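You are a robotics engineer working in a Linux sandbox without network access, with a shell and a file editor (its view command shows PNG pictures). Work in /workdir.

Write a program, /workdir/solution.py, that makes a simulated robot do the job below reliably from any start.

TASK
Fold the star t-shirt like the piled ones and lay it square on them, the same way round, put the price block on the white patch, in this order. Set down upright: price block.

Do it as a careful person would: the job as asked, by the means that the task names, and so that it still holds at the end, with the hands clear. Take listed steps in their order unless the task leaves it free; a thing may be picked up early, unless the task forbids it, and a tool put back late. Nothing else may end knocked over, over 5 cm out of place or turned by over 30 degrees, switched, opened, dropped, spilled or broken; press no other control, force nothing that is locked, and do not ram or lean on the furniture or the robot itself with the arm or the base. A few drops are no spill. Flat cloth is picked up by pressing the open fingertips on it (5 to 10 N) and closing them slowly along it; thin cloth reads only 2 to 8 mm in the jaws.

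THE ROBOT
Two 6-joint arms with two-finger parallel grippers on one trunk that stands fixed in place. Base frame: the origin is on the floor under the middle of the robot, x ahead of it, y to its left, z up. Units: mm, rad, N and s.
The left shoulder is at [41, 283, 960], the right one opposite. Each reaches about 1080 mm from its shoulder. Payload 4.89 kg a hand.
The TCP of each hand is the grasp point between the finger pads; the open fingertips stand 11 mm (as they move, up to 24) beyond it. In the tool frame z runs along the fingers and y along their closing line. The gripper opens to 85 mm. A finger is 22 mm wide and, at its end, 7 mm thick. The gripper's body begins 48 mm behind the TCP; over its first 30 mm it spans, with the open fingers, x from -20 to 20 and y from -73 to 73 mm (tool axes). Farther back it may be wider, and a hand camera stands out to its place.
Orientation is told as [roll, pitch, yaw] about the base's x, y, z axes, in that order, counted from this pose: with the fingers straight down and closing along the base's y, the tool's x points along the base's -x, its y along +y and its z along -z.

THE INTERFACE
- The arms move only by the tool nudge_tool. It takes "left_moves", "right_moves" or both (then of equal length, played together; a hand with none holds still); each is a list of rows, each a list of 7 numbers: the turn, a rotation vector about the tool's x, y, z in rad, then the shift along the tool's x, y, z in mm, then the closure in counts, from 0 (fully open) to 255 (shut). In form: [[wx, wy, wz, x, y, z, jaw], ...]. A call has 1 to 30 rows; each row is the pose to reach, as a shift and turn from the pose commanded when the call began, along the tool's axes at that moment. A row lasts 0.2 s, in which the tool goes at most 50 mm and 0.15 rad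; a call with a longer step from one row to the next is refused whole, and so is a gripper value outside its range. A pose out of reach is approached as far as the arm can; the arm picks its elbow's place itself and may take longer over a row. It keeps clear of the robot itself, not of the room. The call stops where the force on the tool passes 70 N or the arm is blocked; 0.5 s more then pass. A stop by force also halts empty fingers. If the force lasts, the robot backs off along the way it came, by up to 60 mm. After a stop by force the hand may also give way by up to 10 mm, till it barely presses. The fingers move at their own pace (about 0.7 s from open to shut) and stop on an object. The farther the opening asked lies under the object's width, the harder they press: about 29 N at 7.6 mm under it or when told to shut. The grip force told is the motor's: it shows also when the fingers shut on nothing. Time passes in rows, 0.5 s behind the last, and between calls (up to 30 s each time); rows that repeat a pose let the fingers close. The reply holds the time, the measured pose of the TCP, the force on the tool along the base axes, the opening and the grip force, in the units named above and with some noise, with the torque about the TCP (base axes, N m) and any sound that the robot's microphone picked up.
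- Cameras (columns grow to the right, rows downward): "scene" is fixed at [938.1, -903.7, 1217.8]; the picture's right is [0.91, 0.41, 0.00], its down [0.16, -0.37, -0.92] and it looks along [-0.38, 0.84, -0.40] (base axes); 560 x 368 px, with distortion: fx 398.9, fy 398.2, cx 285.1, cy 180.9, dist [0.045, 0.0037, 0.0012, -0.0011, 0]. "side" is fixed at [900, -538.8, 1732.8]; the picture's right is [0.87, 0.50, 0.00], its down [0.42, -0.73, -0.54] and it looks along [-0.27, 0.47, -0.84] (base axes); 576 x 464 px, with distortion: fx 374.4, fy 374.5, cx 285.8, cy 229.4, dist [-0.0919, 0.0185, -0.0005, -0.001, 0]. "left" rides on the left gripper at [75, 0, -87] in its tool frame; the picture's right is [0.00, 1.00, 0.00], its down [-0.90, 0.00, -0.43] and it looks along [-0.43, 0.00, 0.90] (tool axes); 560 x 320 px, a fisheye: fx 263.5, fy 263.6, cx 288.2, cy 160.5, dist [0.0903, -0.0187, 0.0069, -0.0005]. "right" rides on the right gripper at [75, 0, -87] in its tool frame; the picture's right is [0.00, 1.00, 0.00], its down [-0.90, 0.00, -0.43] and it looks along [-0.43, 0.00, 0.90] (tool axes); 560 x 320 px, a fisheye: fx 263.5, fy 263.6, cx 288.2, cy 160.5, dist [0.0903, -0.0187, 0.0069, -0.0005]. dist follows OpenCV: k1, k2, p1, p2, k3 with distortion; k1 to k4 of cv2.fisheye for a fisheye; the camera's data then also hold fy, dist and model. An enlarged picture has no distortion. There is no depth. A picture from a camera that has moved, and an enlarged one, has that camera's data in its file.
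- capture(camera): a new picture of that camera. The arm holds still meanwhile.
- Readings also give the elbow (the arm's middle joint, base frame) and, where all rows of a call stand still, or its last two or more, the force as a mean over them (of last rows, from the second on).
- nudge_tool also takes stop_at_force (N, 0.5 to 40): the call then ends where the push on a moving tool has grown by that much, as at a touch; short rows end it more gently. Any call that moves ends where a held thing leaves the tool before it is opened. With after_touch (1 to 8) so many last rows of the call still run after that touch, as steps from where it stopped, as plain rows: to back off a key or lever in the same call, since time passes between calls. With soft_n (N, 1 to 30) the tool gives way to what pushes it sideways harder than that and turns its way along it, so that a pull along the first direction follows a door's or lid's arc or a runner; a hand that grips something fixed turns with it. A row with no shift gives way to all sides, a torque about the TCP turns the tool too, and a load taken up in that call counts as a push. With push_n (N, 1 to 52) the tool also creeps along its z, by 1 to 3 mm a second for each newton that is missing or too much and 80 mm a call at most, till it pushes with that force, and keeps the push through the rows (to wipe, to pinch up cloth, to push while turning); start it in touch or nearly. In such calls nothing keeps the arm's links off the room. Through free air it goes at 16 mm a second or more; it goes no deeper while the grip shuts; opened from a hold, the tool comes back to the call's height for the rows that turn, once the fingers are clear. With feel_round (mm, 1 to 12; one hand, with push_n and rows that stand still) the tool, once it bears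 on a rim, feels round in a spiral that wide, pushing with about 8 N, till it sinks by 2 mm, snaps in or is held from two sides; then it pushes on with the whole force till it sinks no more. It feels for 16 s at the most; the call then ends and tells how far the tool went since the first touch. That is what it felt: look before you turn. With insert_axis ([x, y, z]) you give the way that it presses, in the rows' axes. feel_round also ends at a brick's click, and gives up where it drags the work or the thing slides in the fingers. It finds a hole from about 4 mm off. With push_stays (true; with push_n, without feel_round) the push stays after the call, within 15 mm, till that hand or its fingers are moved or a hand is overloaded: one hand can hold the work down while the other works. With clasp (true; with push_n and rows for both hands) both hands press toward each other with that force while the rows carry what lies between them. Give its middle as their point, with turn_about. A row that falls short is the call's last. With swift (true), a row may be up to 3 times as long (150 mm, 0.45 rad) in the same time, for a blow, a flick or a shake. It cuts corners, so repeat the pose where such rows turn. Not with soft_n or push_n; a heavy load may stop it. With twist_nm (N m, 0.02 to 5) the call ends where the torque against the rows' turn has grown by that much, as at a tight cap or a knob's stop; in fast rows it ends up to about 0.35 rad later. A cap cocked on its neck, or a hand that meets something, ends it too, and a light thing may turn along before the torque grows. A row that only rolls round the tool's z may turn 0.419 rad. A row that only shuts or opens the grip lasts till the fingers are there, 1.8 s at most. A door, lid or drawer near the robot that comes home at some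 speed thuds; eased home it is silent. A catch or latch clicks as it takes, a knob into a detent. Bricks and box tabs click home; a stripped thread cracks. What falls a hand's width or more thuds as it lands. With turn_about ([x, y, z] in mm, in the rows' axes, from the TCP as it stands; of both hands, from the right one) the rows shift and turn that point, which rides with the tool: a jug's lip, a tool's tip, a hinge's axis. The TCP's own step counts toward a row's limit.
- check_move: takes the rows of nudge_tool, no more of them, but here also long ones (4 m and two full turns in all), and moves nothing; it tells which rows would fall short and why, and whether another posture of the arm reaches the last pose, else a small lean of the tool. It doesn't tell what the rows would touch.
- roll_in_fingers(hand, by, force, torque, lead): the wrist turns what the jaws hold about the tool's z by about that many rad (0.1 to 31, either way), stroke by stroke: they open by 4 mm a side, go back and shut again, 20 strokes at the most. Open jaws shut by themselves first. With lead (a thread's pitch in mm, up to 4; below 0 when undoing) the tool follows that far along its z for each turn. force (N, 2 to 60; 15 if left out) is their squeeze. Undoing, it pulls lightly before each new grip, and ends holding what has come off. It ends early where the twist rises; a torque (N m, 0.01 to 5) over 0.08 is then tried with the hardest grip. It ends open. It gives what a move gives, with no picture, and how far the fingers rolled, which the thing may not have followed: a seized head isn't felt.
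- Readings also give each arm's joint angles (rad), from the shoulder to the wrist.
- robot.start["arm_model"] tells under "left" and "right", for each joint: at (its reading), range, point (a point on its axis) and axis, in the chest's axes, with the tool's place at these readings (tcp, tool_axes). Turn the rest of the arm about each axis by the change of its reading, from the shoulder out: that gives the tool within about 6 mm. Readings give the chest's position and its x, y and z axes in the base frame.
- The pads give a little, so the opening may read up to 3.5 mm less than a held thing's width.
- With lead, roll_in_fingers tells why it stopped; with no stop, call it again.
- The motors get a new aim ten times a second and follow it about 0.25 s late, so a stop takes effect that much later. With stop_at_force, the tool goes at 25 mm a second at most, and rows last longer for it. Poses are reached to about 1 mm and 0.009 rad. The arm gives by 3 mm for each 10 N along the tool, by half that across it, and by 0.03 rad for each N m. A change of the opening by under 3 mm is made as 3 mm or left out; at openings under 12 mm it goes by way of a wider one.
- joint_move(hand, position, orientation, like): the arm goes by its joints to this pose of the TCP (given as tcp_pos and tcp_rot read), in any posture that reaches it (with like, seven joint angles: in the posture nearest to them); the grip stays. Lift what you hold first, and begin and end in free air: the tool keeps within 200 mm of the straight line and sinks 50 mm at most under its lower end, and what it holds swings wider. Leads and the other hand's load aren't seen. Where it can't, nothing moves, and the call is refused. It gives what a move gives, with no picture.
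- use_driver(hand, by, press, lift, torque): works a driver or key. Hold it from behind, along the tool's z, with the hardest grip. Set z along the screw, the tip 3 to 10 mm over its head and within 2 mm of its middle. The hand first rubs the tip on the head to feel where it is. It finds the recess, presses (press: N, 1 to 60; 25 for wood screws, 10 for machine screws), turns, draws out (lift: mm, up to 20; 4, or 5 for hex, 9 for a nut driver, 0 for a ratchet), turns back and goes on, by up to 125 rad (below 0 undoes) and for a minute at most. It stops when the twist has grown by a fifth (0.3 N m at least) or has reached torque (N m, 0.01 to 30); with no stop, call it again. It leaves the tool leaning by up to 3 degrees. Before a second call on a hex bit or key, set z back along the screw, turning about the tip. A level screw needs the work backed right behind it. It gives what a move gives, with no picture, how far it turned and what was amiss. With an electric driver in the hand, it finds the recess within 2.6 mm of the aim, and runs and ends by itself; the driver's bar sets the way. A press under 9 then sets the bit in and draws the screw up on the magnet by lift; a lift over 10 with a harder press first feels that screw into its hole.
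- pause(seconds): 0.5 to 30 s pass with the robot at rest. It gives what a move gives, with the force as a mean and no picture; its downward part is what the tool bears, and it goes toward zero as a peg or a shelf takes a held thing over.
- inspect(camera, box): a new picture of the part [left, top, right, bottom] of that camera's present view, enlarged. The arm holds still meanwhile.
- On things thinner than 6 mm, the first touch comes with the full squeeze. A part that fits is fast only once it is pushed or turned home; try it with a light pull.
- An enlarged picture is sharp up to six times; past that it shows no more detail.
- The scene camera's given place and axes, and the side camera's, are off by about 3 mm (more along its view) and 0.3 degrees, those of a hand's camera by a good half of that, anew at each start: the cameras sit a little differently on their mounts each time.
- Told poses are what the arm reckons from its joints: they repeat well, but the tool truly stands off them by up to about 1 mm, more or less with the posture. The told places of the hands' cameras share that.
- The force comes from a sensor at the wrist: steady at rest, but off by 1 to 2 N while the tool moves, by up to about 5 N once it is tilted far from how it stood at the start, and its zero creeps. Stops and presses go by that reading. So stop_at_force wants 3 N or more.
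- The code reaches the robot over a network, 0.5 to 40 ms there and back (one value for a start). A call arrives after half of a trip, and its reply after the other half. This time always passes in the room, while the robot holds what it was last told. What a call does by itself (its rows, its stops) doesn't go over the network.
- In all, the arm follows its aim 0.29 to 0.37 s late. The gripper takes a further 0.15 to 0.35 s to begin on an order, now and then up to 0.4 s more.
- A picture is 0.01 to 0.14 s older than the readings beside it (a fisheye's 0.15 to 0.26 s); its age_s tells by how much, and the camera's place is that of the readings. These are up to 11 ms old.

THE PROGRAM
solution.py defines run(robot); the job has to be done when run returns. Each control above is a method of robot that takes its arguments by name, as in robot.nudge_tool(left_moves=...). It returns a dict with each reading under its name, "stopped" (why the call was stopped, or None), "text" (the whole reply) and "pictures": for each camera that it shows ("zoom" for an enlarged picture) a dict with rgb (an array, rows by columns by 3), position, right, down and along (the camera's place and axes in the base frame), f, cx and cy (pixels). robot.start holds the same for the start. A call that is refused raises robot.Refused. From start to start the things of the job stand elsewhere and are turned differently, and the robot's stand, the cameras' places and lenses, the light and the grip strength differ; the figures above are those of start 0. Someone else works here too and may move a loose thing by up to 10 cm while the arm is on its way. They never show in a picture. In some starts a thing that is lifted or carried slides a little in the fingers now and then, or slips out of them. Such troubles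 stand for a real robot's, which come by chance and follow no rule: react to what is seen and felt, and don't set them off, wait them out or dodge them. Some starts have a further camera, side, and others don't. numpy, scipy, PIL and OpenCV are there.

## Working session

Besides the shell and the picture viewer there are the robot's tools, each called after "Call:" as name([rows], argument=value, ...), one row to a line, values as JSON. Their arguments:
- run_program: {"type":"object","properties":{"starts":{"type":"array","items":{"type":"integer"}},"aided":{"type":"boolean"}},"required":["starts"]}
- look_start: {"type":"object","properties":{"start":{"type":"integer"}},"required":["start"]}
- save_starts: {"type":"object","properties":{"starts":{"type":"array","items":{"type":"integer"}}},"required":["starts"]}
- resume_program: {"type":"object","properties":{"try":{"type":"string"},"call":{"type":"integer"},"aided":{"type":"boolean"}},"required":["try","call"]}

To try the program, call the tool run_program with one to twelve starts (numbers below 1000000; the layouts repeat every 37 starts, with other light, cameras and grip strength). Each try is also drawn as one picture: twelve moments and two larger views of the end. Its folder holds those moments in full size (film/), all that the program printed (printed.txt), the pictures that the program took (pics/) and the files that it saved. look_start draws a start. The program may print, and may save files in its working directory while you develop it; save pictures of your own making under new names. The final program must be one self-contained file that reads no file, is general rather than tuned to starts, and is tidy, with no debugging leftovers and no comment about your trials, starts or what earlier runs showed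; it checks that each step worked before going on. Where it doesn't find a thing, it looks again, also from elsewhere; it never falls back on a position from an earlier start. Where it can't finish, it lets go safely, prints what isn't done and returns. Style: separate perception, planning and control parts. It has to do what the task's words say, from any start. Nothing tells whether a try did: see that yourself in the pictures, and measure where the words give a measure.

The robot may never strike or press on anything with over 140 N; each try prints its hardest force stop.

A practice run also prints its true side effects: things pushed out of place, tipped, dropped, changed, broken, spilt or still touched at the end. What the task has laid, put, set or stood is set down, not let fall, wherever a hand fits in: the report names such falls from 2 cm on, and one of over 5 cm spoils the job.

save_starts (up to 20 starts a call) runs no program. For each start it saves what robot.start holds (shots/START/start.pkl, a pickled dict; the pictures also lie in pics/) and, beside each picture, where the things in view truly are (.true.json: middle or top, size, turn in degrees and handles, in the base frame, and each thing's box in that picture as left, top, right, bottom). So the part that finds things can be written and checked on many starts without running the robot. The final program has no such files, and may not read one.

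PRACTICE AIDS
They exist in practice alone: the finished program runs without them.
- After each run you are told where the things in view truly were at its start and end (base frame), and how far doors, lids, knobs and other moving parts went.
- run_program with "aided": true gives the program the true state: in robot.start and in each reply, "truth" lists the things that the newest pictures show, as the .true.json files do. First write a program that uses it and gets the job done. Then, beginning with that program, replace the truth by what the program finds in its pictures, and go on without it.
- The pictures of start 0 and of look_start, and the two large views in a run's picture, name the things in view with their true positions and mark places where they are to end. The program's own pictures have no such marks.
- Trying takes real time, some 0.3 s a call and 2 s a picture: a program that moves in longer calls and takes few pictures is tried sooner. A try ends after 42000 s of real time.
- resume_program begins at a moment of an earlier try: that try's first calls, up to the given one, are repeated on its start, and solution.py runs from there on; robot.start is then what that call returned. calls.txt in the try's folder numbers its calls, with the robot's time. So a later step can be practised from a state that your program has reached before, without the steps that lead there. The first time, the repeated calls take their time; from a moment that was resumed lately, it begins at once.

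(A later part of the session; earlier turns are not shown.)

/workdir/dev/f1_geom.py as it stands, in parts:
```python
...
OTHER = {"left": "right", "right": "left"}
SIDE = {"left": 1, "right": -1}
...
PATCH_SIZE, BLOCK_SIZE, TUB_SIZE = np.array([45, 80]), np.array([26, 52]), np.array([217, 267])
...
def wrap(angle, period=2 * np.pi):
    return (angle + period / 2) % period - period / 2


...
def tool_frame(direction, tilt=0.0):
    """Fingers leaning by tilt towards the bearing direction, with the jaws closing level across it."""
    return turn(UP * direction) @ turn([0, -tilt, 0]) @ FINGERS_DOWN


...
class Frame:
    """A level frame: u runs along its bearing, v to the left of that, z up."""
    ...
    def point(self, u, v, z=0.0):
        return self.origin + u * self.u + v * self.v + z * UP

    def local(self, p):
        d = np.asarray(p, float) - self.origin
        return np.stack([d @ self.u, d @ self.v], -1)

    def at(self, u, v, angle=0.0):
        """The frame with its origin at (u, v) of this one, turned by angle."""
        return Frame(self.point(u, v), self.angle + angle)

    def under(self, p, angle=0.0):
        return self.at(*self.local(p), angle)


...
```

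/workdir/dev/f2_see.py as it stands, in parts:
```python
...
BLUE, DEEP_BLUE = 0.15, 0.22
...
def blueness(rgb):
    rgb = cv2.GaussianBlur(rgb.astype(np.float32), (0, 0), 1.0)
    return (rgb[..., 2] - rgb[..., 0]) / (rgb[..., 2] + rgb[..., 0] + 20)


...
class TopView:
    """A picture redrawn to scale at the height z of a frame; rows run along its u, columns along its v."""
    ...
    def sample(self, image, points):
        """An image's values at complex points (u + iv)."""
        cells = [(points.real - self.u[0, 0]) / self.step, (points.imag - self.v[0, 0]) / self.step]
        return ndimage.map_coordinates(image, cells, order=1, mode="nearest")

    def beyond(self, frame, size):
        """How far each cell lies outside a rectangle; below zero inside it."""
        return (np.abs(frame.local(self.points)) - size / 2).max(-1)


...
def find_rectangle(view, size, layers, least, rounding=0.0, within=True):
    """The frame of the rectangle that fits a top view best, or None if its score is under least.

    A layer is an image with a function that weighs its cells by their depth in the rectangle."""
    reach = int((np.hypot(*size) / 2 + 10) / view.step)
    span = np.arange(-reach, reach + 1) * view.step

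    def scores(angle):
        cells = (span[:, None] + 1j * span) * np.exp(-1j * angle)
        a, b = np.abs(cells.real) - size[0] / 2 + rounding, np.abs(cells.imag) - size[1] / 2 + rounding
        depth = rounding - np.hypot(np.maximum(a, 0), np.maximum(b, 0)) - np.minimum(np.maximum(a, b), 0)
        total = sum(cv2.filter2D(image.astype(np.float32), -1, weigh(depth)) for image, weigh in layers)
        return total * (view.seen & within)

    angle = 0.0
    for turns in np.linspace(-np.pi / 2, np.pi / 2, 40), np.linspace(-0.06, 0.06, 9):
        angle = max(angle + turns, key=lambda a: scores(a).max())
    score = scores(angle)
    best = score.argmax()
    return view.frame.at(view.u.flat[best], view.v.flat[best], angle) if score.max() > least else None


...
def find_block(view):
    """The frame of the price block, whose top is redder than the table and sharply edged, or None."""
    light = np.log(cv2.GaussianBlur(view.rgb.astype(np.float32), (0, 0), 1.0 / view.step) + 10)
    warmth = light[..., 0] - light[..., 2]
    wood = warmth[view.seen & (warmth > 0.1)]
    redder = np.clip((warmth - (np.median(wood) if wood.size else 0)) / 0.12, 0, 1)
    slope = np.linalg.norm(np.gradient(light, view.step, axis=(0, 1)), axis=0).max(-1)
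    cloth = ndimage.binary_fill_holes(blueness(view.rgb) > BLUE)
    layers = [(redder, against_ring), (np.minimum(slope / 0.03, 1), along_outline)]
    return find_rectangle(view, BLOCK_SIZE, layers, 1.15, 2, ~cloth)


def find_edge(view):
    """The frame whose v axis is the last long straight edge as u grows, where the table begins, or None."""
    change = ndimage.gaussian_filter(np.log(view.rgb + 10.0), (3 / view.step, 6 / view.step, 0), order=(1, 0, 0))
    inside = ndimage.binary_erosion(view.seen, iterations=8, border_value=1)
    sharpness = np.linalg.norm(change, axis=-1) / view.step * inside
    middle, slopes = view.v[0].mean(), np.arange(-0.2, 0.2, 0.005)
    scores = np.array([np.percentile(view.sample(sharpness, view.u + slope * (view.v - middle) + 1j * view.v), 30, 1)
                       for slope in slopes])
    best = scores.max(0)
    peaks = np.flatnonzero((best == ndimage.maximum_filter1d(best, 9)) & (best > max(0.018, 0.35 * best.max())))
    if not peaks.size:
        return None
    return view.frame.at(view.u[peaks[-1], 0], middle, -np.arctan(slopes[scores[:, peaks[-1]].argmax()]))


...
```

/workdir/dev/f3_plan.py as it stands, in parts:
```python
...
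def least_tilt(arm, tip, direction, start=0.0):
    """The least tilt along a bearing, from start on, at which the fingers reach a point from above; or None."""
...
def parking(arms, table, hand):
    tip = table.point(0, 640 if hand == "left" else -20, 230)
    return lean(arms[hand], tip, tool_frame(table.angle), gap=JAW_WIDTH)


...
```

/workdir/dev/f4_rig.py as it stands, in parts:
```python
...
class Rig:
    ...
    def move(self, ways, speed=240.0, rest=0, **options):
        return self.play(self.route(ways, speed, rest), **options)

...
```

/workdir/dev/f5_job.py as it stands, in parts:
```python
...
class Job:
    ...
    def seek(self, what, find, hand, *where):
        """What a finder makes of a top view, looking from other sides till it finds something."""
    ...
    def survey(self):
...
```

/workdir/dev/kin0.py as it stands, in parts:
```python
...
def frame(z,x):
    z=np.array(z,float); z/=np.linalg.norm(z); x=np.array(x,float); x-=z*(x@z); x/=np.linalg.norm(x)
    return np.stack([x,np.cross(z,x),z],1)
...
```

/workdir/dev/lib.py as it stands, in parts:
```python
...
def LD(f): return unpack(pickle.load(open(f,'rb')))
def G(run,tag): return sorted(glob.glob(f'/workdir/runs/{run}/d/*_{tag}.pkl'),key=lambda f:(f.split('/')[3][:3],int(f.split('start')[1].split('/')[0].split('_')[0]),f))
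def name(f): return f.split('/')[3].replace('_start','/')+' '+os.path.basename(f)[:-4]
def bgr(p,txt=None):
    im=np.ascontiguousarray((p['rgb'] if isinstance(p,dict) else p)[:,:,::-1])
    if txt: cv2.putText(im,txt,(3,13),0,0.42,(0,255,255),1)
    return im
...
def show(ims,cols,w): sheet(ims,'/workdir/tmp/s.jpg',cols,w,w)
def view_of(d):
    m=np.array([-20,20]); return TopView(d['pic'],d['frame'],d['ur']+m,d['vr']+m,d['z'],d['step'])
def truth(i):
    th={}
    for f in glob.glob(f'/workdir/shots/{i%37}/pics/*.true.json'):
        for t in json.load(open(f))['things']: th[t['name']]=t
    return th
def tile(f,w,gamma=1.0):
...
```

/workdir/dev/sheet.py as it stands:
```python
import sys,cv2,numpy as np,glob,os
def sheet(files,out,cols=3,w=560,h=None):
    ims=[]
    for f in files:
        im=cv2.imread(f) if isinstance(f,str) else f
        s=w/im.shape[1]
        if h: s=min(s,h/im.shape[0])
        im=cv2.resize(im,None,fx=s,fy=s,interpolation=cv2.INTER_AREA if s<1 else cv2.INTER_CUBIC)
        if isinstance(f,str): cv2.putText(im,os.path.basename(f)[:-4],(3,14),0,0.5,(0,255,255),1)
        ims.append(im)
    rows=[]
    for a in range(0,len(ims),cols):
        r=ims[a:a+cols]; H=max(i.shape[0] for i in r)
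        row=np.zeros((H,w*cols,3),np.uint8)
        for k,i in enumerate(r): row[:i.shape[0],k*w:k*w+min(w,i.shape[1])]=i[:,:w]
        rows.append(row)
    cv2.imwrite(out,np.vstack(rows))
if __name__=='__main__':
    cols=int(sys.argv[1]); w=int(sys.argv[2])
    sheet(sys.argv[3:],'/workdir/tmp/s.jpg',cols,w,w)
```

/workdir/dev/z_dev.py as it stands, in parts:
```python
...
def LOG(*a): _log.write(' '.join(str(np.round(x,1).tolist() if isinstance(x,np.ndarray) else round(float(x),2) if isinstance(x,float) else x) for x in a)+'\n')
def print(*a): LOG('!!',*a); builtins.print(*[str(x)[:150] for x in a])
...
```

View /workdir/tmp/s.jpg

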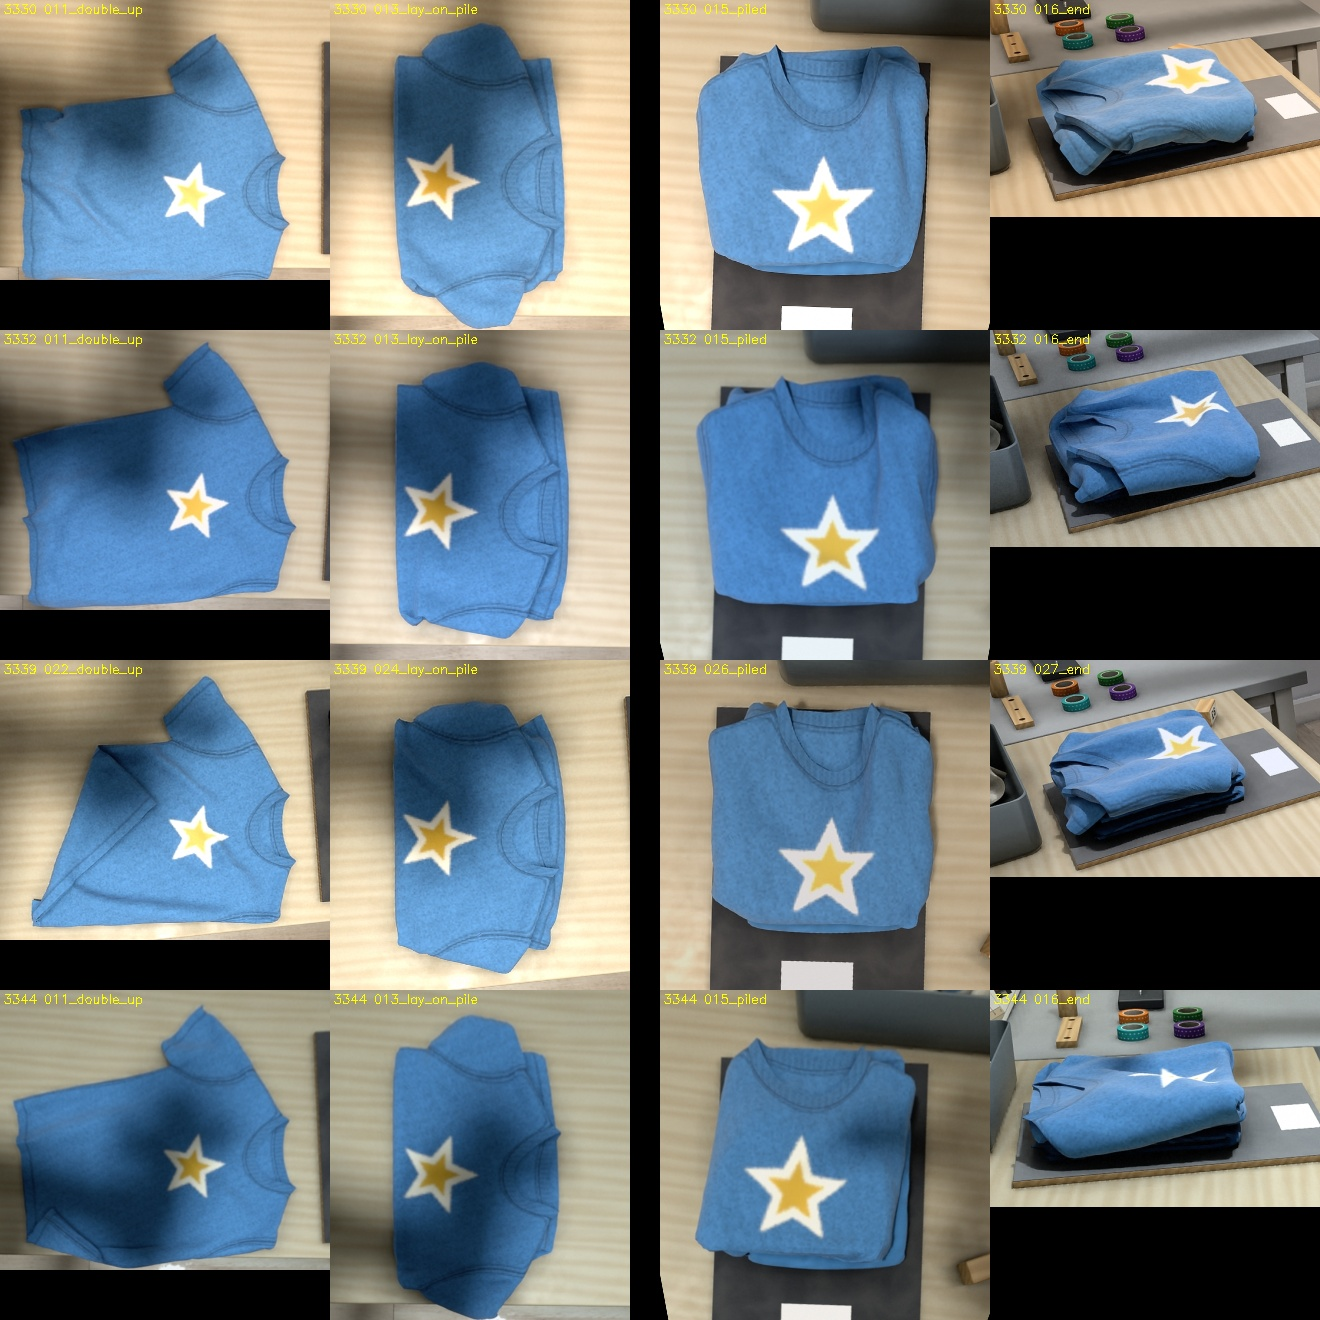

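```bash
cd /workdir; python3 - <<'E'
import sys; sys.path.insert(0,'dev')
from lib import *
t=truth(0)
for k,v in t.items(): print(k,{a:b for a,b in v.items() if a not in('box',)})
d=LD(G('019_start3330','piled')[-1]); print(d['truth'])
E
grep -n "335\|168" dev/a8.py; ls runs/019_start3330 runs/019_start3330/film
```

```text
blue star t-shirt {'name': 'blue star t-shirt', 'centre': [835.0, 458.0, 778.0], 'corners': [[750.0, 526.0, 757.0], [775.0, 367.0, 753.0], [895.0, 365.0, 755.0], [848.0, 566.0, 749.0]], 'top_z': 864.0, 'own_corners': [[775.0, 491.0, 746.0], [824.0, 464.0, 745.0], [816.0, 362.0, 745.0], [822.0, 558.0, 749.0]], 'lies_open': 0.21, 'neck': [912.0, 412.0, 745.0]}
price block {'name': 'price block', 'centre': [723.0, -442.0, 755.0], 'size': [52.0, 26.0, 30.0], 'yaw': 123.0, 'tilt': 0, 'foot_top_z': [740.0, 770.0]}
white patch {'name': 'white patch', 'top': [652.0, -204.0, 748.0], 'size': [80.0, 45.0], 'yaw': -90.0}
folded blue t-shirt {'name': 'folded blue t-shirt', 'centre': [835.0, -205.0, 758.0], 'size': [189.0, 229.0, 21.0], 'yaw': -91.0, 'tilt': 0, 'foot_top_z': [746.0, 770.0]}
black stall board {'name': 'black stall board', 'centre': [790.0, -204.0, 744.0], 'size': [240.0, 335.0, 8.0], 'yaw': -90.0, 'tilt': 0, 'foot_top_z': [740.0, 748.0]}
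{'name': 'blue star t-shirt', 'centre': [827.0, -191.0, 799.0], 'corners': [[735.0, -95.0, 784.0], [727.0, -291.0, 807.0], [932.0, -297.0, 799.0], [930.0, -94.0, 762.0]], 'top_z': 828.0, 'own_corners': [[930.0, -132.0, 780.0], [909.0, -274.0, 800.0], [860.0, -195.0, 793.0], [858.0, -160.0, 797.0]], 'lies_open': 0.33, 'neck': [930.0, -201.0, 796.0]}
131:    def steps(te): return [at(Frame(m0+s*(m1-m0),S.angle+s*wrap(P.angle-S.angle)),-W/2,0,H,s,te) for s in np.arange(1,7)/6]+[at(P,un,v,top+z,1,te) for v,z in((-65,335),(104,168),*VAR['stroke'],(-78,24))]
180:        rig.move(way(line(rig,T,u,355,Z+390,W-50,0.8),pair(rig,F,-335,0,Z+355,W-30,D,0.4)),rest=1)
runs/019_start3330:
calls.txt
d
film
film.png
log.txt
pics
printed.txt
solution.py

runs/019_start3330/film:
00_0s.png
01_19s.png
02_31s.png
03_53s.png
04_73s.png
05_91s.png
06_106s.png
07_133s.png
08_157s.png
09_185s.png
10_206s.png
11_229s.png
```

View /workdir/runs/019_start3330/film.png

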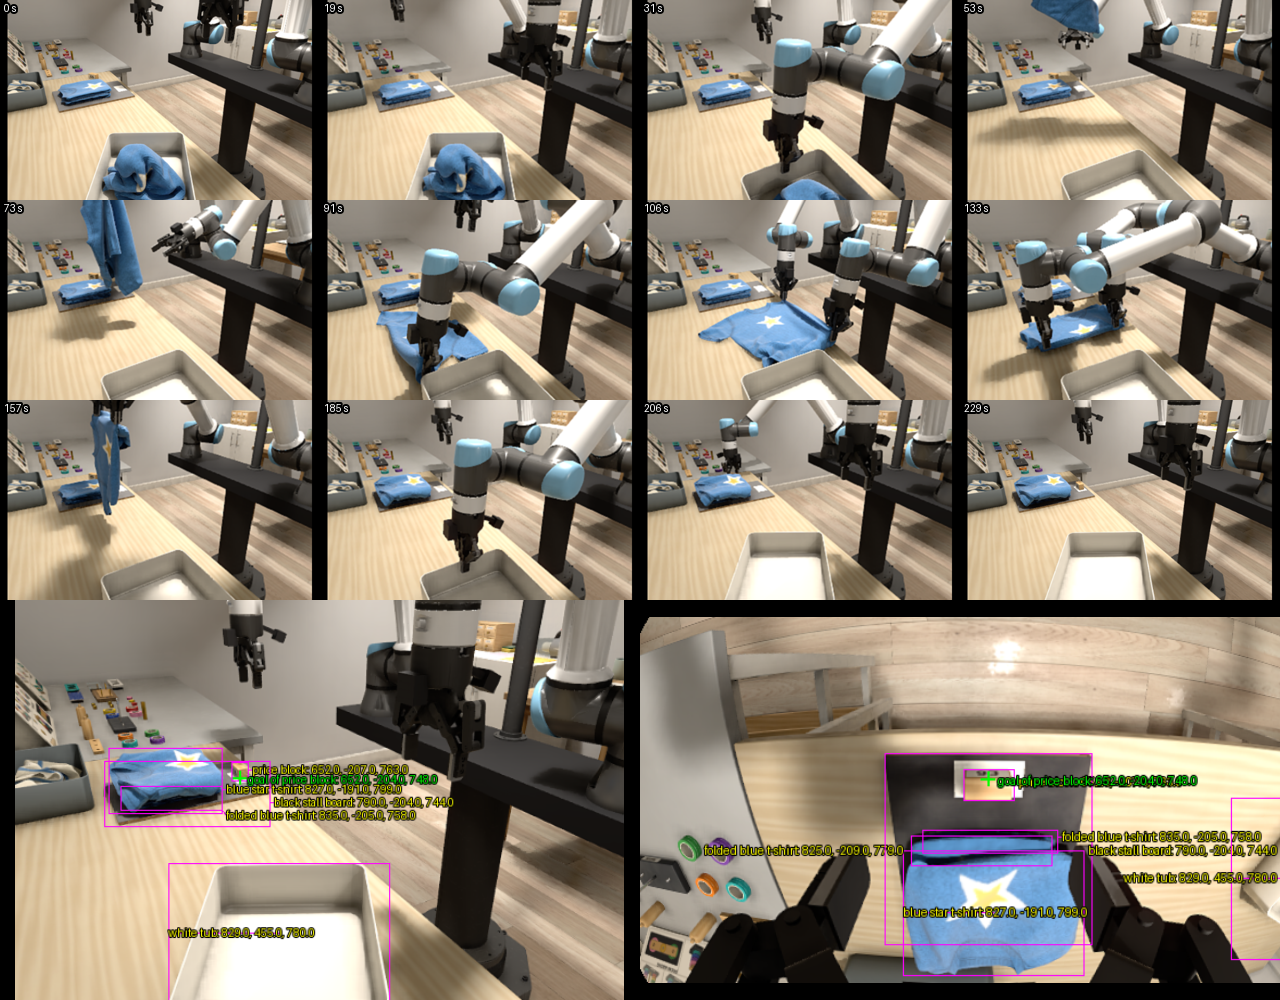

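```bash
cd /workdir; python3 - <<'E'
import sys; sys.path.insert(0,'dev')
from lib import *
fs=G('019_start3339','survey')[:1]+G('019_start3330','survey')[:1]+G('019_start3330','place_block')[1:4]+G('019_start3339','place_block')[-1:]
show([tile(f,400) for f in fs],3,400)
E
```

```text
(no output)
```

View /workdir/tmp/s.jpg

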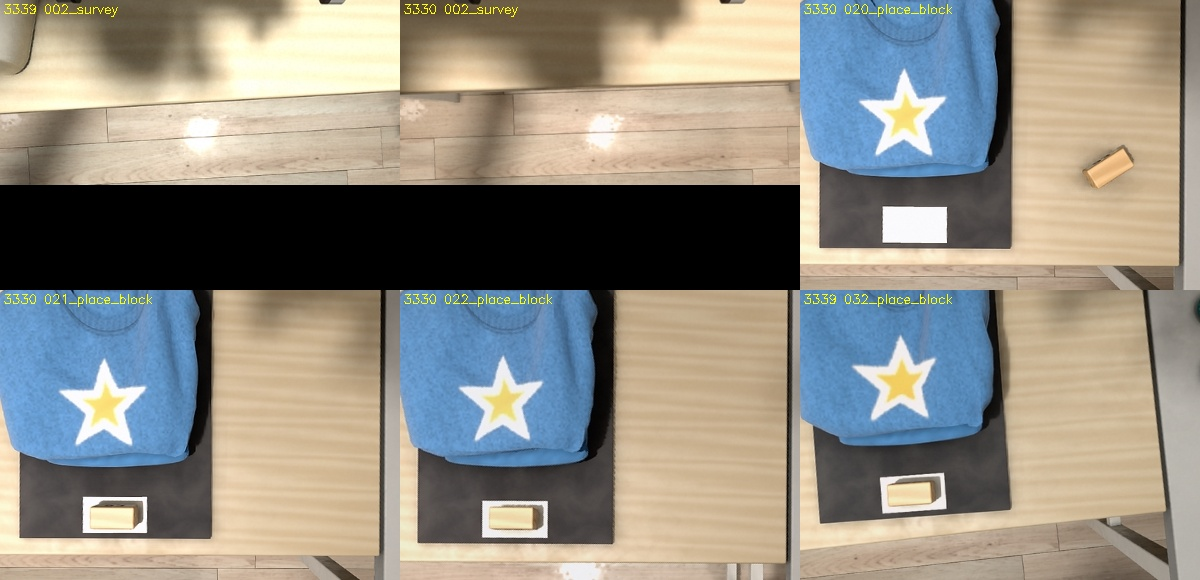

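```bash
cd /workdir; cat > tmp/t_edge.py <<'E'
import sys; sys.path.insert(0,'dev')
from lib import *
for f in G(sys.argv[1]+'*','survey'):
    d=LD(f)
    if d['step']!=2.0 or d['z']!=0: continue
    view=view_of(d)
    change = ndimage.gaussian_filter(np.log(view.rgb + 10.0), (3 / view.step, 6 / view.step, 0), order=(1, 0, 0))
    inside = ndimage.binary_erosion(view.seen, iterations=8, border_value=1)
    sharpness = np.linalg.norm(change, axis=-1) / view.step * inside
    middle, slopes = view.v[0].mean(), np.arange(-0.2, 0.2, 0.005)
    scores = np.array([np.percentile(view.sample(sharpness, view.u + slope * (view.v - middle) + 1j * view.v), 30, 1) for slope in slopes])
    best=scores.max(0); pk=np.flatnonzero((best == ndimage.maximum_filter1d(best, 9))&(best>0.008))
    e=find_edge(view)
    print(name(f),[(int(view.u[p,0]),int(best[p]*1000),round(float(np.degrees(d['frame'].angle-np.arctan(slopes[scores[:,p].argmax()]))),1)) for p in pk],e and (e.origin.round(),round(np.degrees(e.angle),1)))
E
python3 tmp/t_edge.py 019; ls runs/017_*/d | head -30; ls tmp/*.py
```

```text
019/3330 002_survey [(-146, 10, 0.1), (-128, 8, -4.7), (-112, 11, -0.4), (-94, 12, -7.6), (-62, 76, 0.1), (-36, 12, -12.4), (-20, 11, -4.7), (-6, 12, 7.8)] (array([600., 139., 741.]), np.float64(0.1))
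019/3330 003_survey [(-930, 31, -93.6), (-866, 182, -89.9)] (array([838., 660., 741.]), np.float64(-89.9))
019/3332 002_survey [(-110, 11, -0.4), (-98, 12, -5.8), (-80, 40, 0.8), (-64, 17, -6.1), (-38, 10, -3.5), (-20, 12, -2.9), (0, 12, -2.9)] (array([603., 153., 742.]), np.float64(0.8))
019/3332 003_survey [(-924, 26, -93.8), (-854, 174, -90.1)] (array([835., 660., 742.]), np.float64(-90.1))
019/3339 002_survey [(-128, 9, -6.6), (-110, 12, -0.4), (-98, 11, -6.4), (-76, 56, -0.1), (-62, 19, -6.1), (-32, 9, 5.9), (-2, 10, 2.5), (12, 10, -2.6)] (array([515.,  18., 742.]), np.float64(-6.1))
019/3339 003_survey [(-960, 33, -91.5), (-912, 175, -90.1)] (array([813., 561., 742.]), np.float64(-90.1))
019/3344 002_survey [(-140, 9, 1.6), (-126, 10, -4.1), (-102, 12, 0.1), (-92, 11, -7.2), (-52, 89, 1.0), (-18, 12, 12.6)] (array([699.,  50., 742.]), np.float64(1.0))
019/3344 003_survey [(-934, 41, -91.3), (-896, 153, -89.9)] (array([928., 607., 742.]), np.float64(-89.9))
runs/017_start2888/d:
01_survey.pkl
02_near_left.pkl
03_near_right.pkl
04_hang.pkl
05_hang.pkl
06_diag.pkl
07_C.pkl
08_half.pkl
09_peel.pkl
10_half.pkl
11_peel.pkl
12_over.pkl
13_rev.pkl
14_laid.pkl
15_piled.pkl
16_end.pkl
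17_again_left.pkl
18_again_right.pkl
19_carry.pkl
20_placed.pkl

runs/017_start2932/d:
01_survey.pkl
02_near_left.pkl
03_near_right.pkl
04_hang.pkl
05_hang.pkl
06_diag.pkl
07_hang.pkl
tmp/cap.py
tmp/cap2.py
tmp/cap3.py
tmp/hang.py
tmp/hang2.py
tmp/hang3.py
tmp/k.py
tmp/lay.py
tmp/m.py
tmp/r.py
tmp/star.py
tmp/t2.py
tmp/t3.py
tmp/t4.py
tmp/t_edge.py
tmp/things.py
tmp/v.py
```

```bash
cd /workdir; sed -i 's/peaks = np.flatnonzero((best == ndimage.maximum_filter1d(best, 9)) \& (best > max(0.018, 0.35 \* best.max())))/peaks = np.flatnonzero((best == ndimage.maximum_filter1d(best, 21)) \& (best > max(0.02, 0.5 * best.max())))/' dev/f2_see.py; python3 tmp/t_edge.py 019 | sed 's/\[(.*)\] / /'; grep -n "block" tmp/t*.py | head -20; python3 - <<'E'
import sys; sys.path.insert(0,'dev')
from lib import *
for tag in('again_right','carry','placed'):
    d=LD(G('017_*',tag)[0]); print(tag,d.keys(),[ (p['rgb'].shape,p.get('model')) for p in d['pics']])
E
```

```text
019/3330 002_survey  (array([600., 139., 741.]), np.float64(0.1))
019/3330 003_survey  (array([838., 660., 741.]), np.float64(-89.9))
019/3332 002_survey  (array([603., 153., 742.]), np.float64(0.8))
019/3332 003_survey  (array([835., 660., 742.]), np.float64(-90.1))
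019/3339 002_survey  (array([501.,  19., 742.]), np.float64(-0.1))
019/3339 003_survey  (array([813., 561., 742.]), np.float64(-90.1))
019/3344 002_survey  (array([699.,  50., 742.]), np.float64(1.0))
019/3344 003_survey  (array([928., 607., 742.]), np.float64(-89.9))
tmp/things.py:14:    P=find_patch(TopView(z,T,(-70,70),(-80,80),748,1.0)); Q=find_pile(TopView(z,T,(20,330),(-140,140),788,2.0)); B=find_block(TopView(z,T,(-40,300),(-320,130),770))
tmp/things.py:16:    print(s,'star z',star[2].round(),round(miss),'patch z',pa[2].round(),round(m2),'d',(star[2]-pa[2]).round(),[round(float(p[1]),2) for p in ps],'| patch',err(P[0],th['white patch'],'top',90),round(P[1],2),'pile',err(Q[0],th['folded blue t-shirt'],off=90),round(Q[1],2),'block',err(B[0],th['price block']),round(B[1],2),'tub',err(U[0],th['white tub'],off=90),round(U[1],3),err(U2[0],th['white tub'],off=90),round(U2[1],3),round(t1,1),round(time.time()-t0,1))
tmp/things.py:20:            a=LD(g); b=[t for t in a['truth'] if t['name']=='price block']
tmp/things.py:21:            B=find_block(TopView(a['pics'][1],Frame(b[0]['centre'] if b else T.origin,0),(-110,110),(-110,110),b[0]['centre'][2]+15 if b else 778)); o+=[tag,b and err(B[0],b[0]),round(B[1],2)]
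tmp/things.py:24:    o+=['none:',round(find_block(TopView(d['pics'][1],T,(-40,300),(100,400),770))[1],2),round(find_block(TopView(z,T,(-40,300),(-130,130),770))[1],2),round(find_tub(TopView(d['pics'][0],T,(-70,420),(-300,400),820,2.0))[1],3),round(find_patch(TopView(d['pics'][0],T,(50,420),(-300,400),748,2.0))[1],2)]
again_right dict_keys(['pics', 'truth']) [((320, 560, 3), 'fisheye'), ((560, 560, 3), None)]
carry dict_keys(['pics']) [((320, 560, 3), 'fisheye')]
placed dict_keys(['pics', 'truth']) [((320, 560, 3), 'fisheye'), ((560, 560, 3), None)]
```

```bash
cd /workdir; cat > tmp/t_block.py <<'E'
import sys; sys.path.insert(0,'dev')
import lib; from lib import *
src=open('dev/f2_see.py').read().replace("return view.frame.at(view.u.flat[best], view.v.flat[best], angle) if score.max() > least else None","return view.frame.at(view.u.flat[best], view.v.flat[best], angle), float(score.max())")
exec(src)
def cases():
    for f in G('017_*','again_right')+G('017_*','placed'):
        a=LD(f); b=[t for t in a['truth'] if t['name']=='price block']
        if b: yield f,TopView(a['pics'][1],Frame(np.array(b[0]['centre'])+[0,0,15],0),(-110,110),(-110,110)),b[0]
    for r in sys.argv[1:]:
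      for f in G(r+'_*','place_block'):
        a=LD(f); b=[t for t in a['truth'] or [] if t['name']=='price block']
        if a['z']>0 and b: yield f,view_of(a),b[0]
ims=[]
for f,v,b in cases():
    B,s=find_block(v); e=(B.origin-b['centre'])[:2]
    _,s2=find_block.__call__(v) if 0 else (0,0)
    m=v.beyond(B,BLOCK_SIZE)>30; v.seen&=m; B2,s2=find_block(v)
    print(name(f),e.round(),round(np.degrees(wrap(B.angle-np.radians(b['yaw']+90),np.pi))),round(s,2),'second',round(s2,2),'tilt',b['tilt'])
    c=np.unravel_index(np.argmin(np.linalg.norm(v.points[...,:2]-b['centre'][:2],axis=-1)),v.u.shape)
    ims.append(bgr(cv2.resize(cv2.getRectSubPix(v.rgb,(70,70),(float(c[1]),float(c[0]))),None,fx=2,fy=2),f'{s:.2f}'))
show(ims,9,140)
E
python3 - <<'E'
s=open('/workdir/dev/f2_see.py').read()
old=s[s.index("    wood = warmth[view.seen"):s.index("    slope = np.linalg.norm(np.gradient(light")]
new='''    redder = np.clip((warmth - ndimage.median_filter(warmth, int(75 / view.step))) / 0.12, 0, 1)
'''
new='''    redder = np.minimum((warmth - ndimage.grey_opening(warmth, int(50 / view.step))) / 0.15, 1)
'''
open('/workdir/dev/f2_see.py','w').write(s.replace(old,new).replace("whose top is redder than the table and","whose top is redder than what is around it and"))
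E
python3 tmp/t_block.py 019
```

```text
017/2888 18_again_right [ 1. -4.] 1 1.69 second 1.22 tilt 0
017/2977 16_again_right [1. 1.] -1 1.68 second 1.16 tilt 0
017/3001 18_again_right [-0. -4.] 3 1.71 second 1.22 tilt 0
017/3094 18_again_right [ 1. -4.] 2 1.7 second 1.46 tilt 0
017/3113 16_again_right [2. 1.] 1 1.67 second 1.24 tilt 0
017/3158 18_again_right [ 1. -2.] 1 1.73 second 1.24 tilt 0
017/3226 16_again_right [-2. -2.] -1 1.7 second 1.22 tilt 0
017/3272 16_again_right [-2.  1.] 2 1.72 second 1.16 tilt 0
017/3319 16_again_right [-0.  2.] -1 1.7 second 1.35 tilt 0
017/2888 20_placed [-0. -4.] -2 1.55 second 1.31 tilt 0
017/2977 18_placed [-110. -110.] 36 0.0 second 0.0 tilt 0
017/3001 20_placed [-0. -2.] -2 1.73 second 1.22 tilt 0
017/3094 20_placed [ 1. -2.] -1 1.63 second 1.43 tilt 0
017/3113 18_placed [2. 1.] 2 1.59 second 1.56 tilt 0
017/3158 20_placed [ 1. -2.] -2 1.44 second 1.15 tilt 0
017/3226 18_placed [-2. -2.] 2 1.65 second 1.41 tilt 0
017/3272 18_placed [-0. -0.] -2 1.35 second 1.21 tilt 0
017/3319 18_placed [-0.  1.] -2 1.68 second 1.28 tilt 0
019/3330 020_place_block [0. 2.] 1 1.63 second 1.42 tilt 0
019/3330 021_place_block [ 0. -1.] -2 1.55 second 1.29 tilt 0
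019/3330 022_place_block [0. 1.] -2 1.54 second 1.47 tilt 0
019/3330 023_place_block [ 0. -2.] -2 1.57 second 1.18 tilt 0
019/3332 020_place_block [2. 3.] 2 1.67 second 1.29 tilt 0
019/3332 021_place_block [ 4. 23.] 88 1.4 second 1.3 tilt 0
019/3339 031_place_block [2. 1.] -1 1.66 second 1.21 tilt 0
019/3339 032_place_block [ 0. -1.] -2 1.58 second 1.22 tilt 0
019/3344 020_place_block [ 187. -153.] 67 1.69 second 1.67 tilt 0
019/3344 021_place_block [-3.  2.] 0 1.68 second 1.66 tilt 0
019/3344 022_place_block [ 272. -335.] 88 1.67 second 1.47 tilt 0
```

View /workdir/tmp/s.jpg

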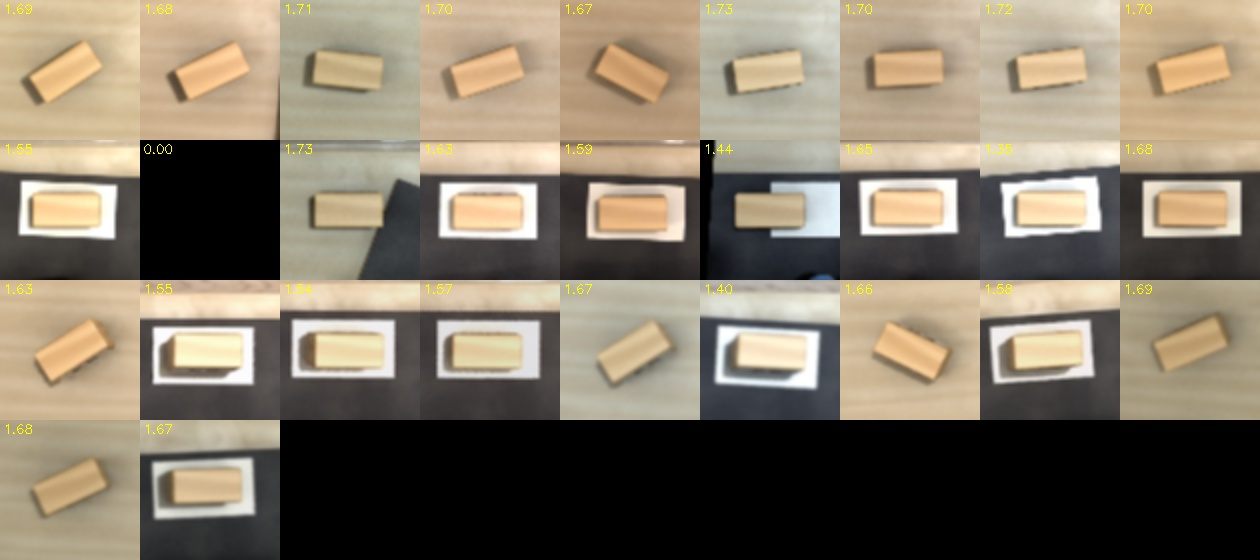

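```bash
cd /workdir; python3 - <<'E'
s=open('/workdir/dev/f2_see.py').read()
old=s[s.index("    redder = np.minimum((warmth"):s.index("    slope = np.linalg.norm(np.gradient(light")]
new='''    wood = np.median(warmth[view.seen & (warmth >= min(0.1, warmth[view.seen].max()))])
    on_board = ndimage.binary_fill_holes(warmth < 0.5 * wood)
    lit = light[..., 0] > ndimage.maximum_filter(light[..., 0], int(30 / view.step)) - 0.35
    redder = np.clip((warmth - wood * np.where(on_board, 0.2, 1)) / 0.12, 0, 1) * (lit | ~on_board)
'''
open('/workdir/dev/f2_see.py','w').write(s.replace(old,new))
E
sed -i 's/^        if b: yield f,TopView(a/        if b and "2977\/d\/18" not in f: yield f,TopView(a/' tmp/t_block.py; python3 tmp/t_block.py 019
```

```text
017/2888 18_again_right [ 91. -76.] -34 1.36 second 1.25 tilt 0
017/2977 16_again_right [1. 1.] -1 1.79 second 1.17 tilt 0
017/3001 18_again_right [-0. -4.] 3 1.8 second 1.15 tilt 0
017/3094 18_again_right [91. 44.] -17 1.25 second 1.24 tilt 0
017/3113 16_again_right [2. 1.] 1 1.77 second 1.17 tilt 0
017/3158 18_again_right [ 1. -2.] 1 1.87 second 1.15 tilt 0
017/3226 16_again_right [-2. -2.] -1 1.81 second 1.27 tilt 0
017/3272 16_again_right [-2.  1.] 1 1.85 second 1.21 tilt 0
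017/3319 16_again_right [-0.  2.] -1 1.79 second 1.44 tilt 0
017/2888 20_placed [-0. -2.] 2 1.72 second 1.47 tilt 0
017/3001 20_placed [-0. -0.] -1 1.65 second 1.31 tilt 0
017/3094 20_placed [ 1. -2.] 3 1.82 second 1.5 tilt 0
017/3113 18_placed [-56. -62.] 87 1.48 second 1.46 tilt 0
017/3158 20_placed [-0. -0.] -1 1.93 second 0.95 tilt 0
017/3226 18_placed [-2. -2.] 2 1.85 second 1.5 tilt 0
017/3272 18_placed [-2.  1.] -1 1.93 second 1.44 tilt 0
017/3319 18_placed [-54. -65.] 87 1.5 second 1.49 tilt 0
019/3330 020_place_block [0. 2.] 1 1.67 second 1.15 tilt 0
019/3330 021_place_block [ 0. -1.] -1 1.93 second 1.06 tilt 0
019/3330 022_place_block [0. 1.] -2 1.85 second 1.01 tilt 0
019/3330 023_place_block [ 2. -1.] -2 1.85 second 0.9 tilt 0
019/3332 020_place_block [2. 3.] 2 1.8 second 1.0 tilt 0
019/3332 021_place_block [-1.  1.] 0 1.89 second 0.97 tilt 0
019/3339 031_place_block [2. 1.] -1 1.68 second 1.1 tilt 0
019/3339 032_place_block [ 0. -1.] -2 1.86 second 1.11 tilt 0
019/3344 020_place_block [-5.  0.] -1 1.76 second 1.56 tilt 0
019/3344 021_place_block [-3.  2.] 0 1.8 second 1.55 tilt 0
019/3344 022_place_block [-3. -2.] -1 1.9 second 1.54 tilt 0
```

```bash
cd /workdir; cat >> tmp/t_block.py <<'E'
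ims=[]
for f,v,b in cases():
    B,s=find_block(v); im=v.rgb.copy(); v.seen&=v.beyond(Frame(b['centre'],np.radians(b['yaw']+90)),BLOCK_SIZE)>30; B2,s2=find_block(v)
    if s2<1.2: continue
    for F,c in((B,(255,0,0)),(B2,(0,255,0))):
        q=np.array([(v.frame.local(F.point(a*13,b_*26))-[v.u[0,0],v.v[0,0]])[::-1]/v.step for a,b_ in((1,1),(1,-1),(-1,-1),(-1,1))]).astype(np.int32); cv2.polylines(im,[q],True,c,1)
    ims.append(bgr(im,f'{s:.2f} {s2:.2f}'))
show(ims,5,240)
E
python3 tmp/t_block.py 019 >/dev/null
```

```text
(no output)
```

View /workdir/tmp/s.jpg

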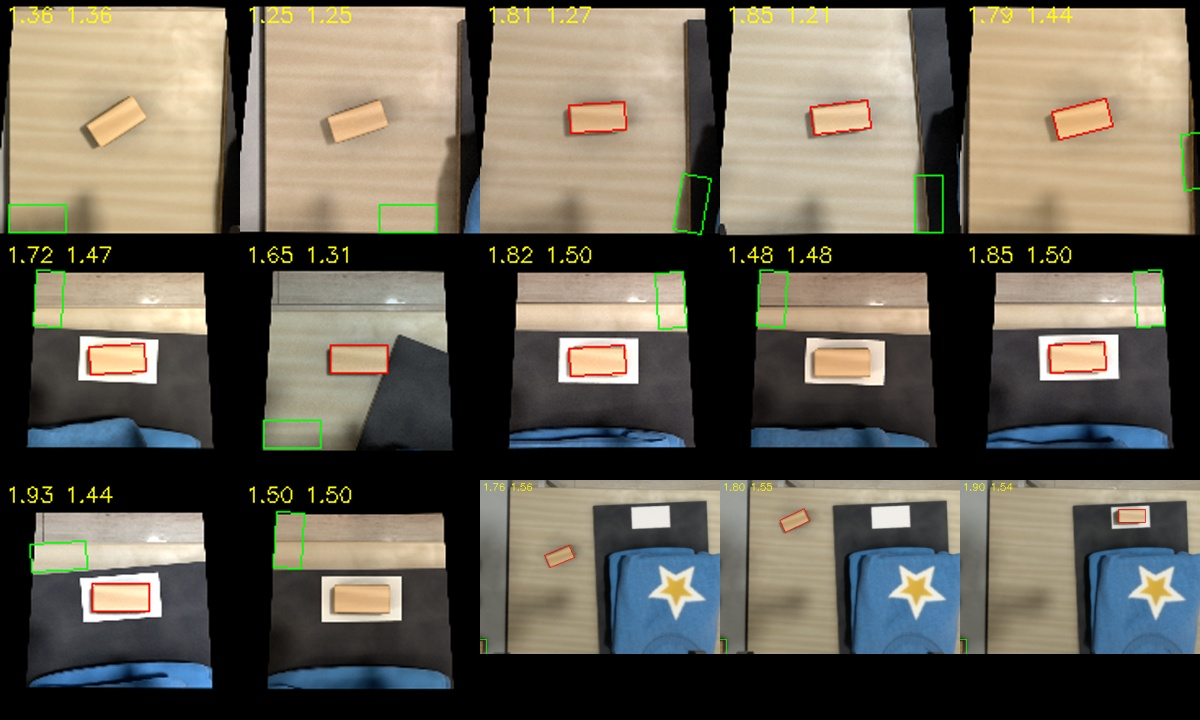

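```bash
cd /workdir; python3 - <<'E'
s=open('/workdir/dev/f2_see.py').read()
old=s[s.index("    wood = np.median(warmth[view.seen"):s.index("def find_edge")]
new='''    wood = np.median(warmth[warmth >= min(0.1, warmth.max())])
    on_board = ndimage.binary_fill_holes((warmth < 0.5 * wood) & view.seen)
    lit = light[..., 0] > ndimage.maximum_filter(light[..., 0], int(30 / view.step)) - 0.7
    redder = np.clip((warmth - wood * np.where(on_board, 0.2, 1)) / 0.12, 0, 1) * lit
    slope = np.linalg.norm(np.gradient(light, view.step, axis=(0, 1)), axis=0).max(-1)
    free = view.seen & ~ndimage.binary_fill_holes(blueness(view.rgb) > BLUE)
    layers = [(redder, against_ring), (np.minimum(slope / 0.03, 1), along_outline)]
    return find_rectangle(view, BLOCK_SIZE, layers, 1.25, 2, ndimage.binary_erosion(free, iterations=int(20 / view.step)))


'''
open('/workdir/dev/f2_see.py','w').write(s.replace(old,new))
E
python3 tmp/t_block.py 019
```

```text
017/2888 18_again_right [ 1. -4.] 1 1.84 second 0.93 tilt 0
017/2977 16_again_right [-0.  1.] -1 1.84 second 0.97 tilt 0
017/3001 18_again_right [-0. -2.] 0 1.85 second 0.92 tilt 0
017/3094 18_again_right [ 1. -4.] 0 1.81 second 1.4 tilt 0
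017/3113 16_again_right [2. 1.] 1 1.77 second 0.93 tilt 0
017/3158 18_again_right [ 1. -2.] 1 1.89 second 0.97 tilt 0
017/3226 16_again_right [-2. -2.] -1 1.82 second 1.01 tilt 0
017/3272 16_again_right [-2.  1.] 1 1.87 second 1.02 tilt 0
017/3319 16_again_right [-0.  2.] -1 1.78 second 0.88 tilt 0
017/2888 20_placed [-0. -4.] 2 1.72 second 0.67 tilt 0
017/3001 20_placed [-0. -2.] 2 1.89 second 0.88 tilt 0
017/3094 20_placed [ 1. -2.] 3 1.77 second 0.69 tilt 0
017/3113 18_placed [2. 1.] 2 1.88 second 1.0 tilt 0
017/3158 20_placed [-0. -0.] -1 1.96 second 0.86 tilt 0
017/3226 18_placed [-2. -2.] 2 1.81 second 0.0 tilt 0
017/3272 18_placed [-0. -0.] 0 1.88 second 0.0 tilt 0
017/3319 18_placed [-0.  1.] 1 1.87 second 0.0 tilt 0
019/3330 020_place_block [0. 2.] 1 1.67 second 0.88 tilt 0
019/3330 021_place_block [ 0. -1.] -2 1.79 second 0.87 tilt 0
019/3330 022_place_block [ 2. -1.] 2 1.75 second 0.86 tilt 0
019/3330 023_place_block [ 2. -2.] 2 1.77 second 0.89 tilt 0
019/3332 020_place_block [2. 3.] 2 1.81 second 0.93 tilt 0
019/3332 021_place_block [ 1. -1.] 0 1.91 second 0.88 tilt 0
019/3339 031_place_block [2. 1.] -1 1.68 second 0.96 tilt 0
019/3339 032_place_block [ 0. -1.] -2 1.7 second 0.96 tilt 0
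019/3344 020_place_block [-5.  0.] -1 1.76 second 0.95 tilt 0
019/3344 021_place_block [-3.  2.] 0 1.8 second 0.91 tilt 0
019/3344 022_place_block [-3. -2.] 0 1.84 second 0.92 tilt 0
```

```bash
cd /workdir/dev; sed -i 's/layers, 1.25, 2, ndimage/layers, 1.3, 2, ndimage/' f2_see.py; cat > x2.py <<'E'

def EXPERIMENT():
    global _run
    def _run(robot):
        job=Job(robot); rig=job.rig; site=job.site; job.survey()
        B=site.table.under(site.patch.origin,site.pile.angle-site.table.angle).at(140,0)
        for hand,v0,v1 in(('right',-150,-131+80),('left',230,131)):
            d=B.angle-SIDE[hand]*np.pi/2
            tilt=least_tilt(job.arms[hand],B.point(0,v1,3),d,0.15); rot=tool_frame(d,tilt)
            P=lambda v,z:B.point(0,v,z+11*abs(rot[2,0]))-rot[:,2]*11
            LOG('tilt',tilt)
            rig.move({hand:[(P(v0,120),rot,85),(P(v0,25),)],OTHER[hand]:[parking(job.arms,site.table,OTHER[hand])]})
            LOG(rig.move({hand:[(P(v0,2),)]},stop_at_force=5))
            for s in(0.25,0.5,0.75,1):
                if rig.move({hand:[(P(v0+s*(v1-v0),2),)]},stop_at_force=25): break
            rig.move({hand:[(P(v1+10*SIDE[hand],10),),(P(v1+20*SIDE[hand],120),)]})
            site.patch=job.seek("the white patch", find_patch, "right", site.patch, (-80, 80), (-130, 130), 0, 1.0)
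            LOG([(t['name'],t.get('centre',t.get('top')),t.get('yaw')) for t in rig.TRUTH])
E
./build.sh f1_geom.py f2_see.py f3_plan.py f4_rig.py f5_job.py z_dev.py x2.py
```

```text
built
```

Call:
run_program(starts=[3331], aided=true)

```text
start 3331: the program ran to its end; ended at 53 s after 36 calls; force stops 0; side effects: stall board was pushed out of place; picture: runs/020_start3331/film.png
truly, at the start (base frame, mm): blue star t-shirt middle [900.0, 373.0, 778.0], its own corners (two of the hem, then the upper outer ends) [[835.0, 352.0, 746.0], [888.0, 369.0, 745.0], [957.0, 293.0, 745.0], [818.0, 432.0, 749.0]], the middle of its top edge [986.0, 397.0, 745.0], 21% lying open; price block middle [833.0, -511.0, 755.0], turned 90.0 degrees; white patch top [748.0, -326.0, 748.0], turned -89.0 degrees
truly, at the end (base frame, mm): blue star t-shirt middle [929.0, 298.0, 778.0], its own corners (two of the hem, then the upper outer ends) [[864.0, 275.0, 746.0], [917.0, 293.0, 745.0], [986.0, 218.0, 745.0], [847.0, 356.0, 749.0]], the middle of its top edge [1015.0, 322.0, 745.0], 20% lying open; price block middle [833.0, -511.0, 755.0], turned 90.0 degrees; white patch top [738.0, -244.0, 748.0], turned -86.0 degrees; folded blue t-shirt middle [911.0, -263.0, 779.0], turned -86.0 degrees; black stall board middle [876.0, -236.0, 744.0], turned -86.0 degrees; folded blue t-shirt middle [924.0, -243.0, 758.0], turned -87.0 degrees; white tub middle [924.0, 293.0, 780.0], turned -71.0 degrees
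```

```bash
cd /workdir/runs; tail -32 020_start3331/log.txt | cut -c1-330
```

```text
   t=9.4 r=6 n=2 r:[810, -114, 859] F[-0.2, -0.2, -0.5] gap 30.0  
height 741.81
   t=12.8 r=8 n=14 l:[710, 22, 938] F[-0.7, 0.1, -0.2] gap 85.3 r:[749, -344, 982] F[-0.5, 0.5, 0.2] gap 84.8  
seek the table's edge ([699, 21, 742], 0.8)
   t=16.5 r=11 n=14 l:[813, 502, 1166] F[-0.5, -0.6, -0.2] gap 85.3 r:[705, -345, 982] F[0.5, 0.5, 0.1] gap 84.8  
seek the table's end ([931, 559, 742], -89.8)
   t=19.0 r=13 n=8 l:[695, 316, 983] F[-0.3, 0.6, 0.1] gap 85.3 r:[877, -326, 1089] F[0.0, 0.3, 0.0] gap 84.8  
seek the pile [([915, -324, 791], 3.4), [216.0, 180.0], ([1033, -314, 791], 3.4)]
   t=21.3 r=15 n=8 l:[785, 317, 1246] F[-0.4, -0.1, 0.5] gap 85.3 r:[704, -345, 982] F[-0.3, 0.0, 0.0] gap 84.8  
seek the tub ([894, 369, 742], 17.8)
tilt 0.15
   t=25.2 r=18 n=14 l:[695, 316, 983] F[-0.7, 0.3, -0.2] gap 85.3 r:[899, -466, 778] F[-1.0, 0.2, 0.3] gap 84.8  
   t=26.7 r=19 n=1 r:[899, -466, 756] F[-0.8, -0.3, 0.0] gap 84.8  
False
   t=28.3 r=20 n=1 r:[896, -442, 756] F[-0.6, -3.0, 0.1] gap 85.3  
   t=30.0 r=22 n=1 r:[894, -416, 756] F[-0.2, -3.3, 0.0] gap 84.8  
   t=31.6 r=24 n=1 r:[893, -392, 757] F[-0.4, -2.5, 0.6] gap 84.8  
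   t=33.2 r=26 n=1 r:[891, -368, 756] F[-1.5, -2.6, 0.6] gap 85.3  
   t=34.6 r=27 n=4 r:[893, -387, 873] F[-0.4, 0.0, -0.5] gap 84.8  
   t=38.0 r=28 n=14 l:[695, 316, 983] F[-0.4, 0.1, 0.1] gap 85.3 r:[784, -322, 948] F[0.1, -0.3, -0.3] gap 84.8  
seek the white patch ([739, -242, 750], 3.6)
[('blue star t-shirt', [900.0, 373.0, 778.0], None), ('price block', [833.0, -511.0, 755.0], 90.0), ('white patch', [738.0, -244.0, 748.0], -86.0), ('folded blue t-shirt', [911.0, -238.0, 779.0], -85.0), ('black stall board', [876.0, -235.0, 744.0], -86.0), ('folded blue t-shirt', [923.0, -231.0, 758.0], -88.0), ('white tub', [8
tilt 0.95
   t=42.2 r=32 n=15 l:[874, -77, 782] F[-0.9, -2.1, -0.2] gap 85.3 r:[705, -343, 982] F[-0.4, 0.6, -0.5] gap 84.8  
   t=43.7 r=33 n=1 l:[876, -77, 769] F[-1.0, -1.5, -0.6] gap 85.3  
False
   t=45.4 r=39 n=1 l:[878, -100, 767] F[-0.2, -1.5, 0.1] gap 85.3  
   t=47.4 r=48 n=1 l:[878, -110, 785] F[-0.5, -1.9, -0.1] gap 85.3 stopped in row 1 (left hand): the arm was blocked (forearm on something outside); the comm 
   t=49.0 r=56 n=5 l:[879, -155, 876] F[0.2, -1.8, -0.5] gap 85.3  
   t=52.6 r=63 n=15 l:[695, 317, 983] F[-0.7, -0.5, -0.2] gap 85.3 r:[774, -240, 948] F[-0.5, 0.3, 0.1] gap 84.8  
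seek the white patch ([739, -242, 750], 3.1)
[('blue star t-shirt', [929.0, 298.0, 778.0], None), ('price block', [833.0, -511.0, 755.0], 90.0), ('white patch', [738.0, -244.0, 748.0], -86.0), ('folded blue t-shirt', [911.0, -263.0, 779.0], -86.0), ('black stall board', [876.0, -236.0, 744.0], -86.0), ('folded blue t-shirt', [924.0, -243.0, 758.0], -87.0), ('white tub', [9
```

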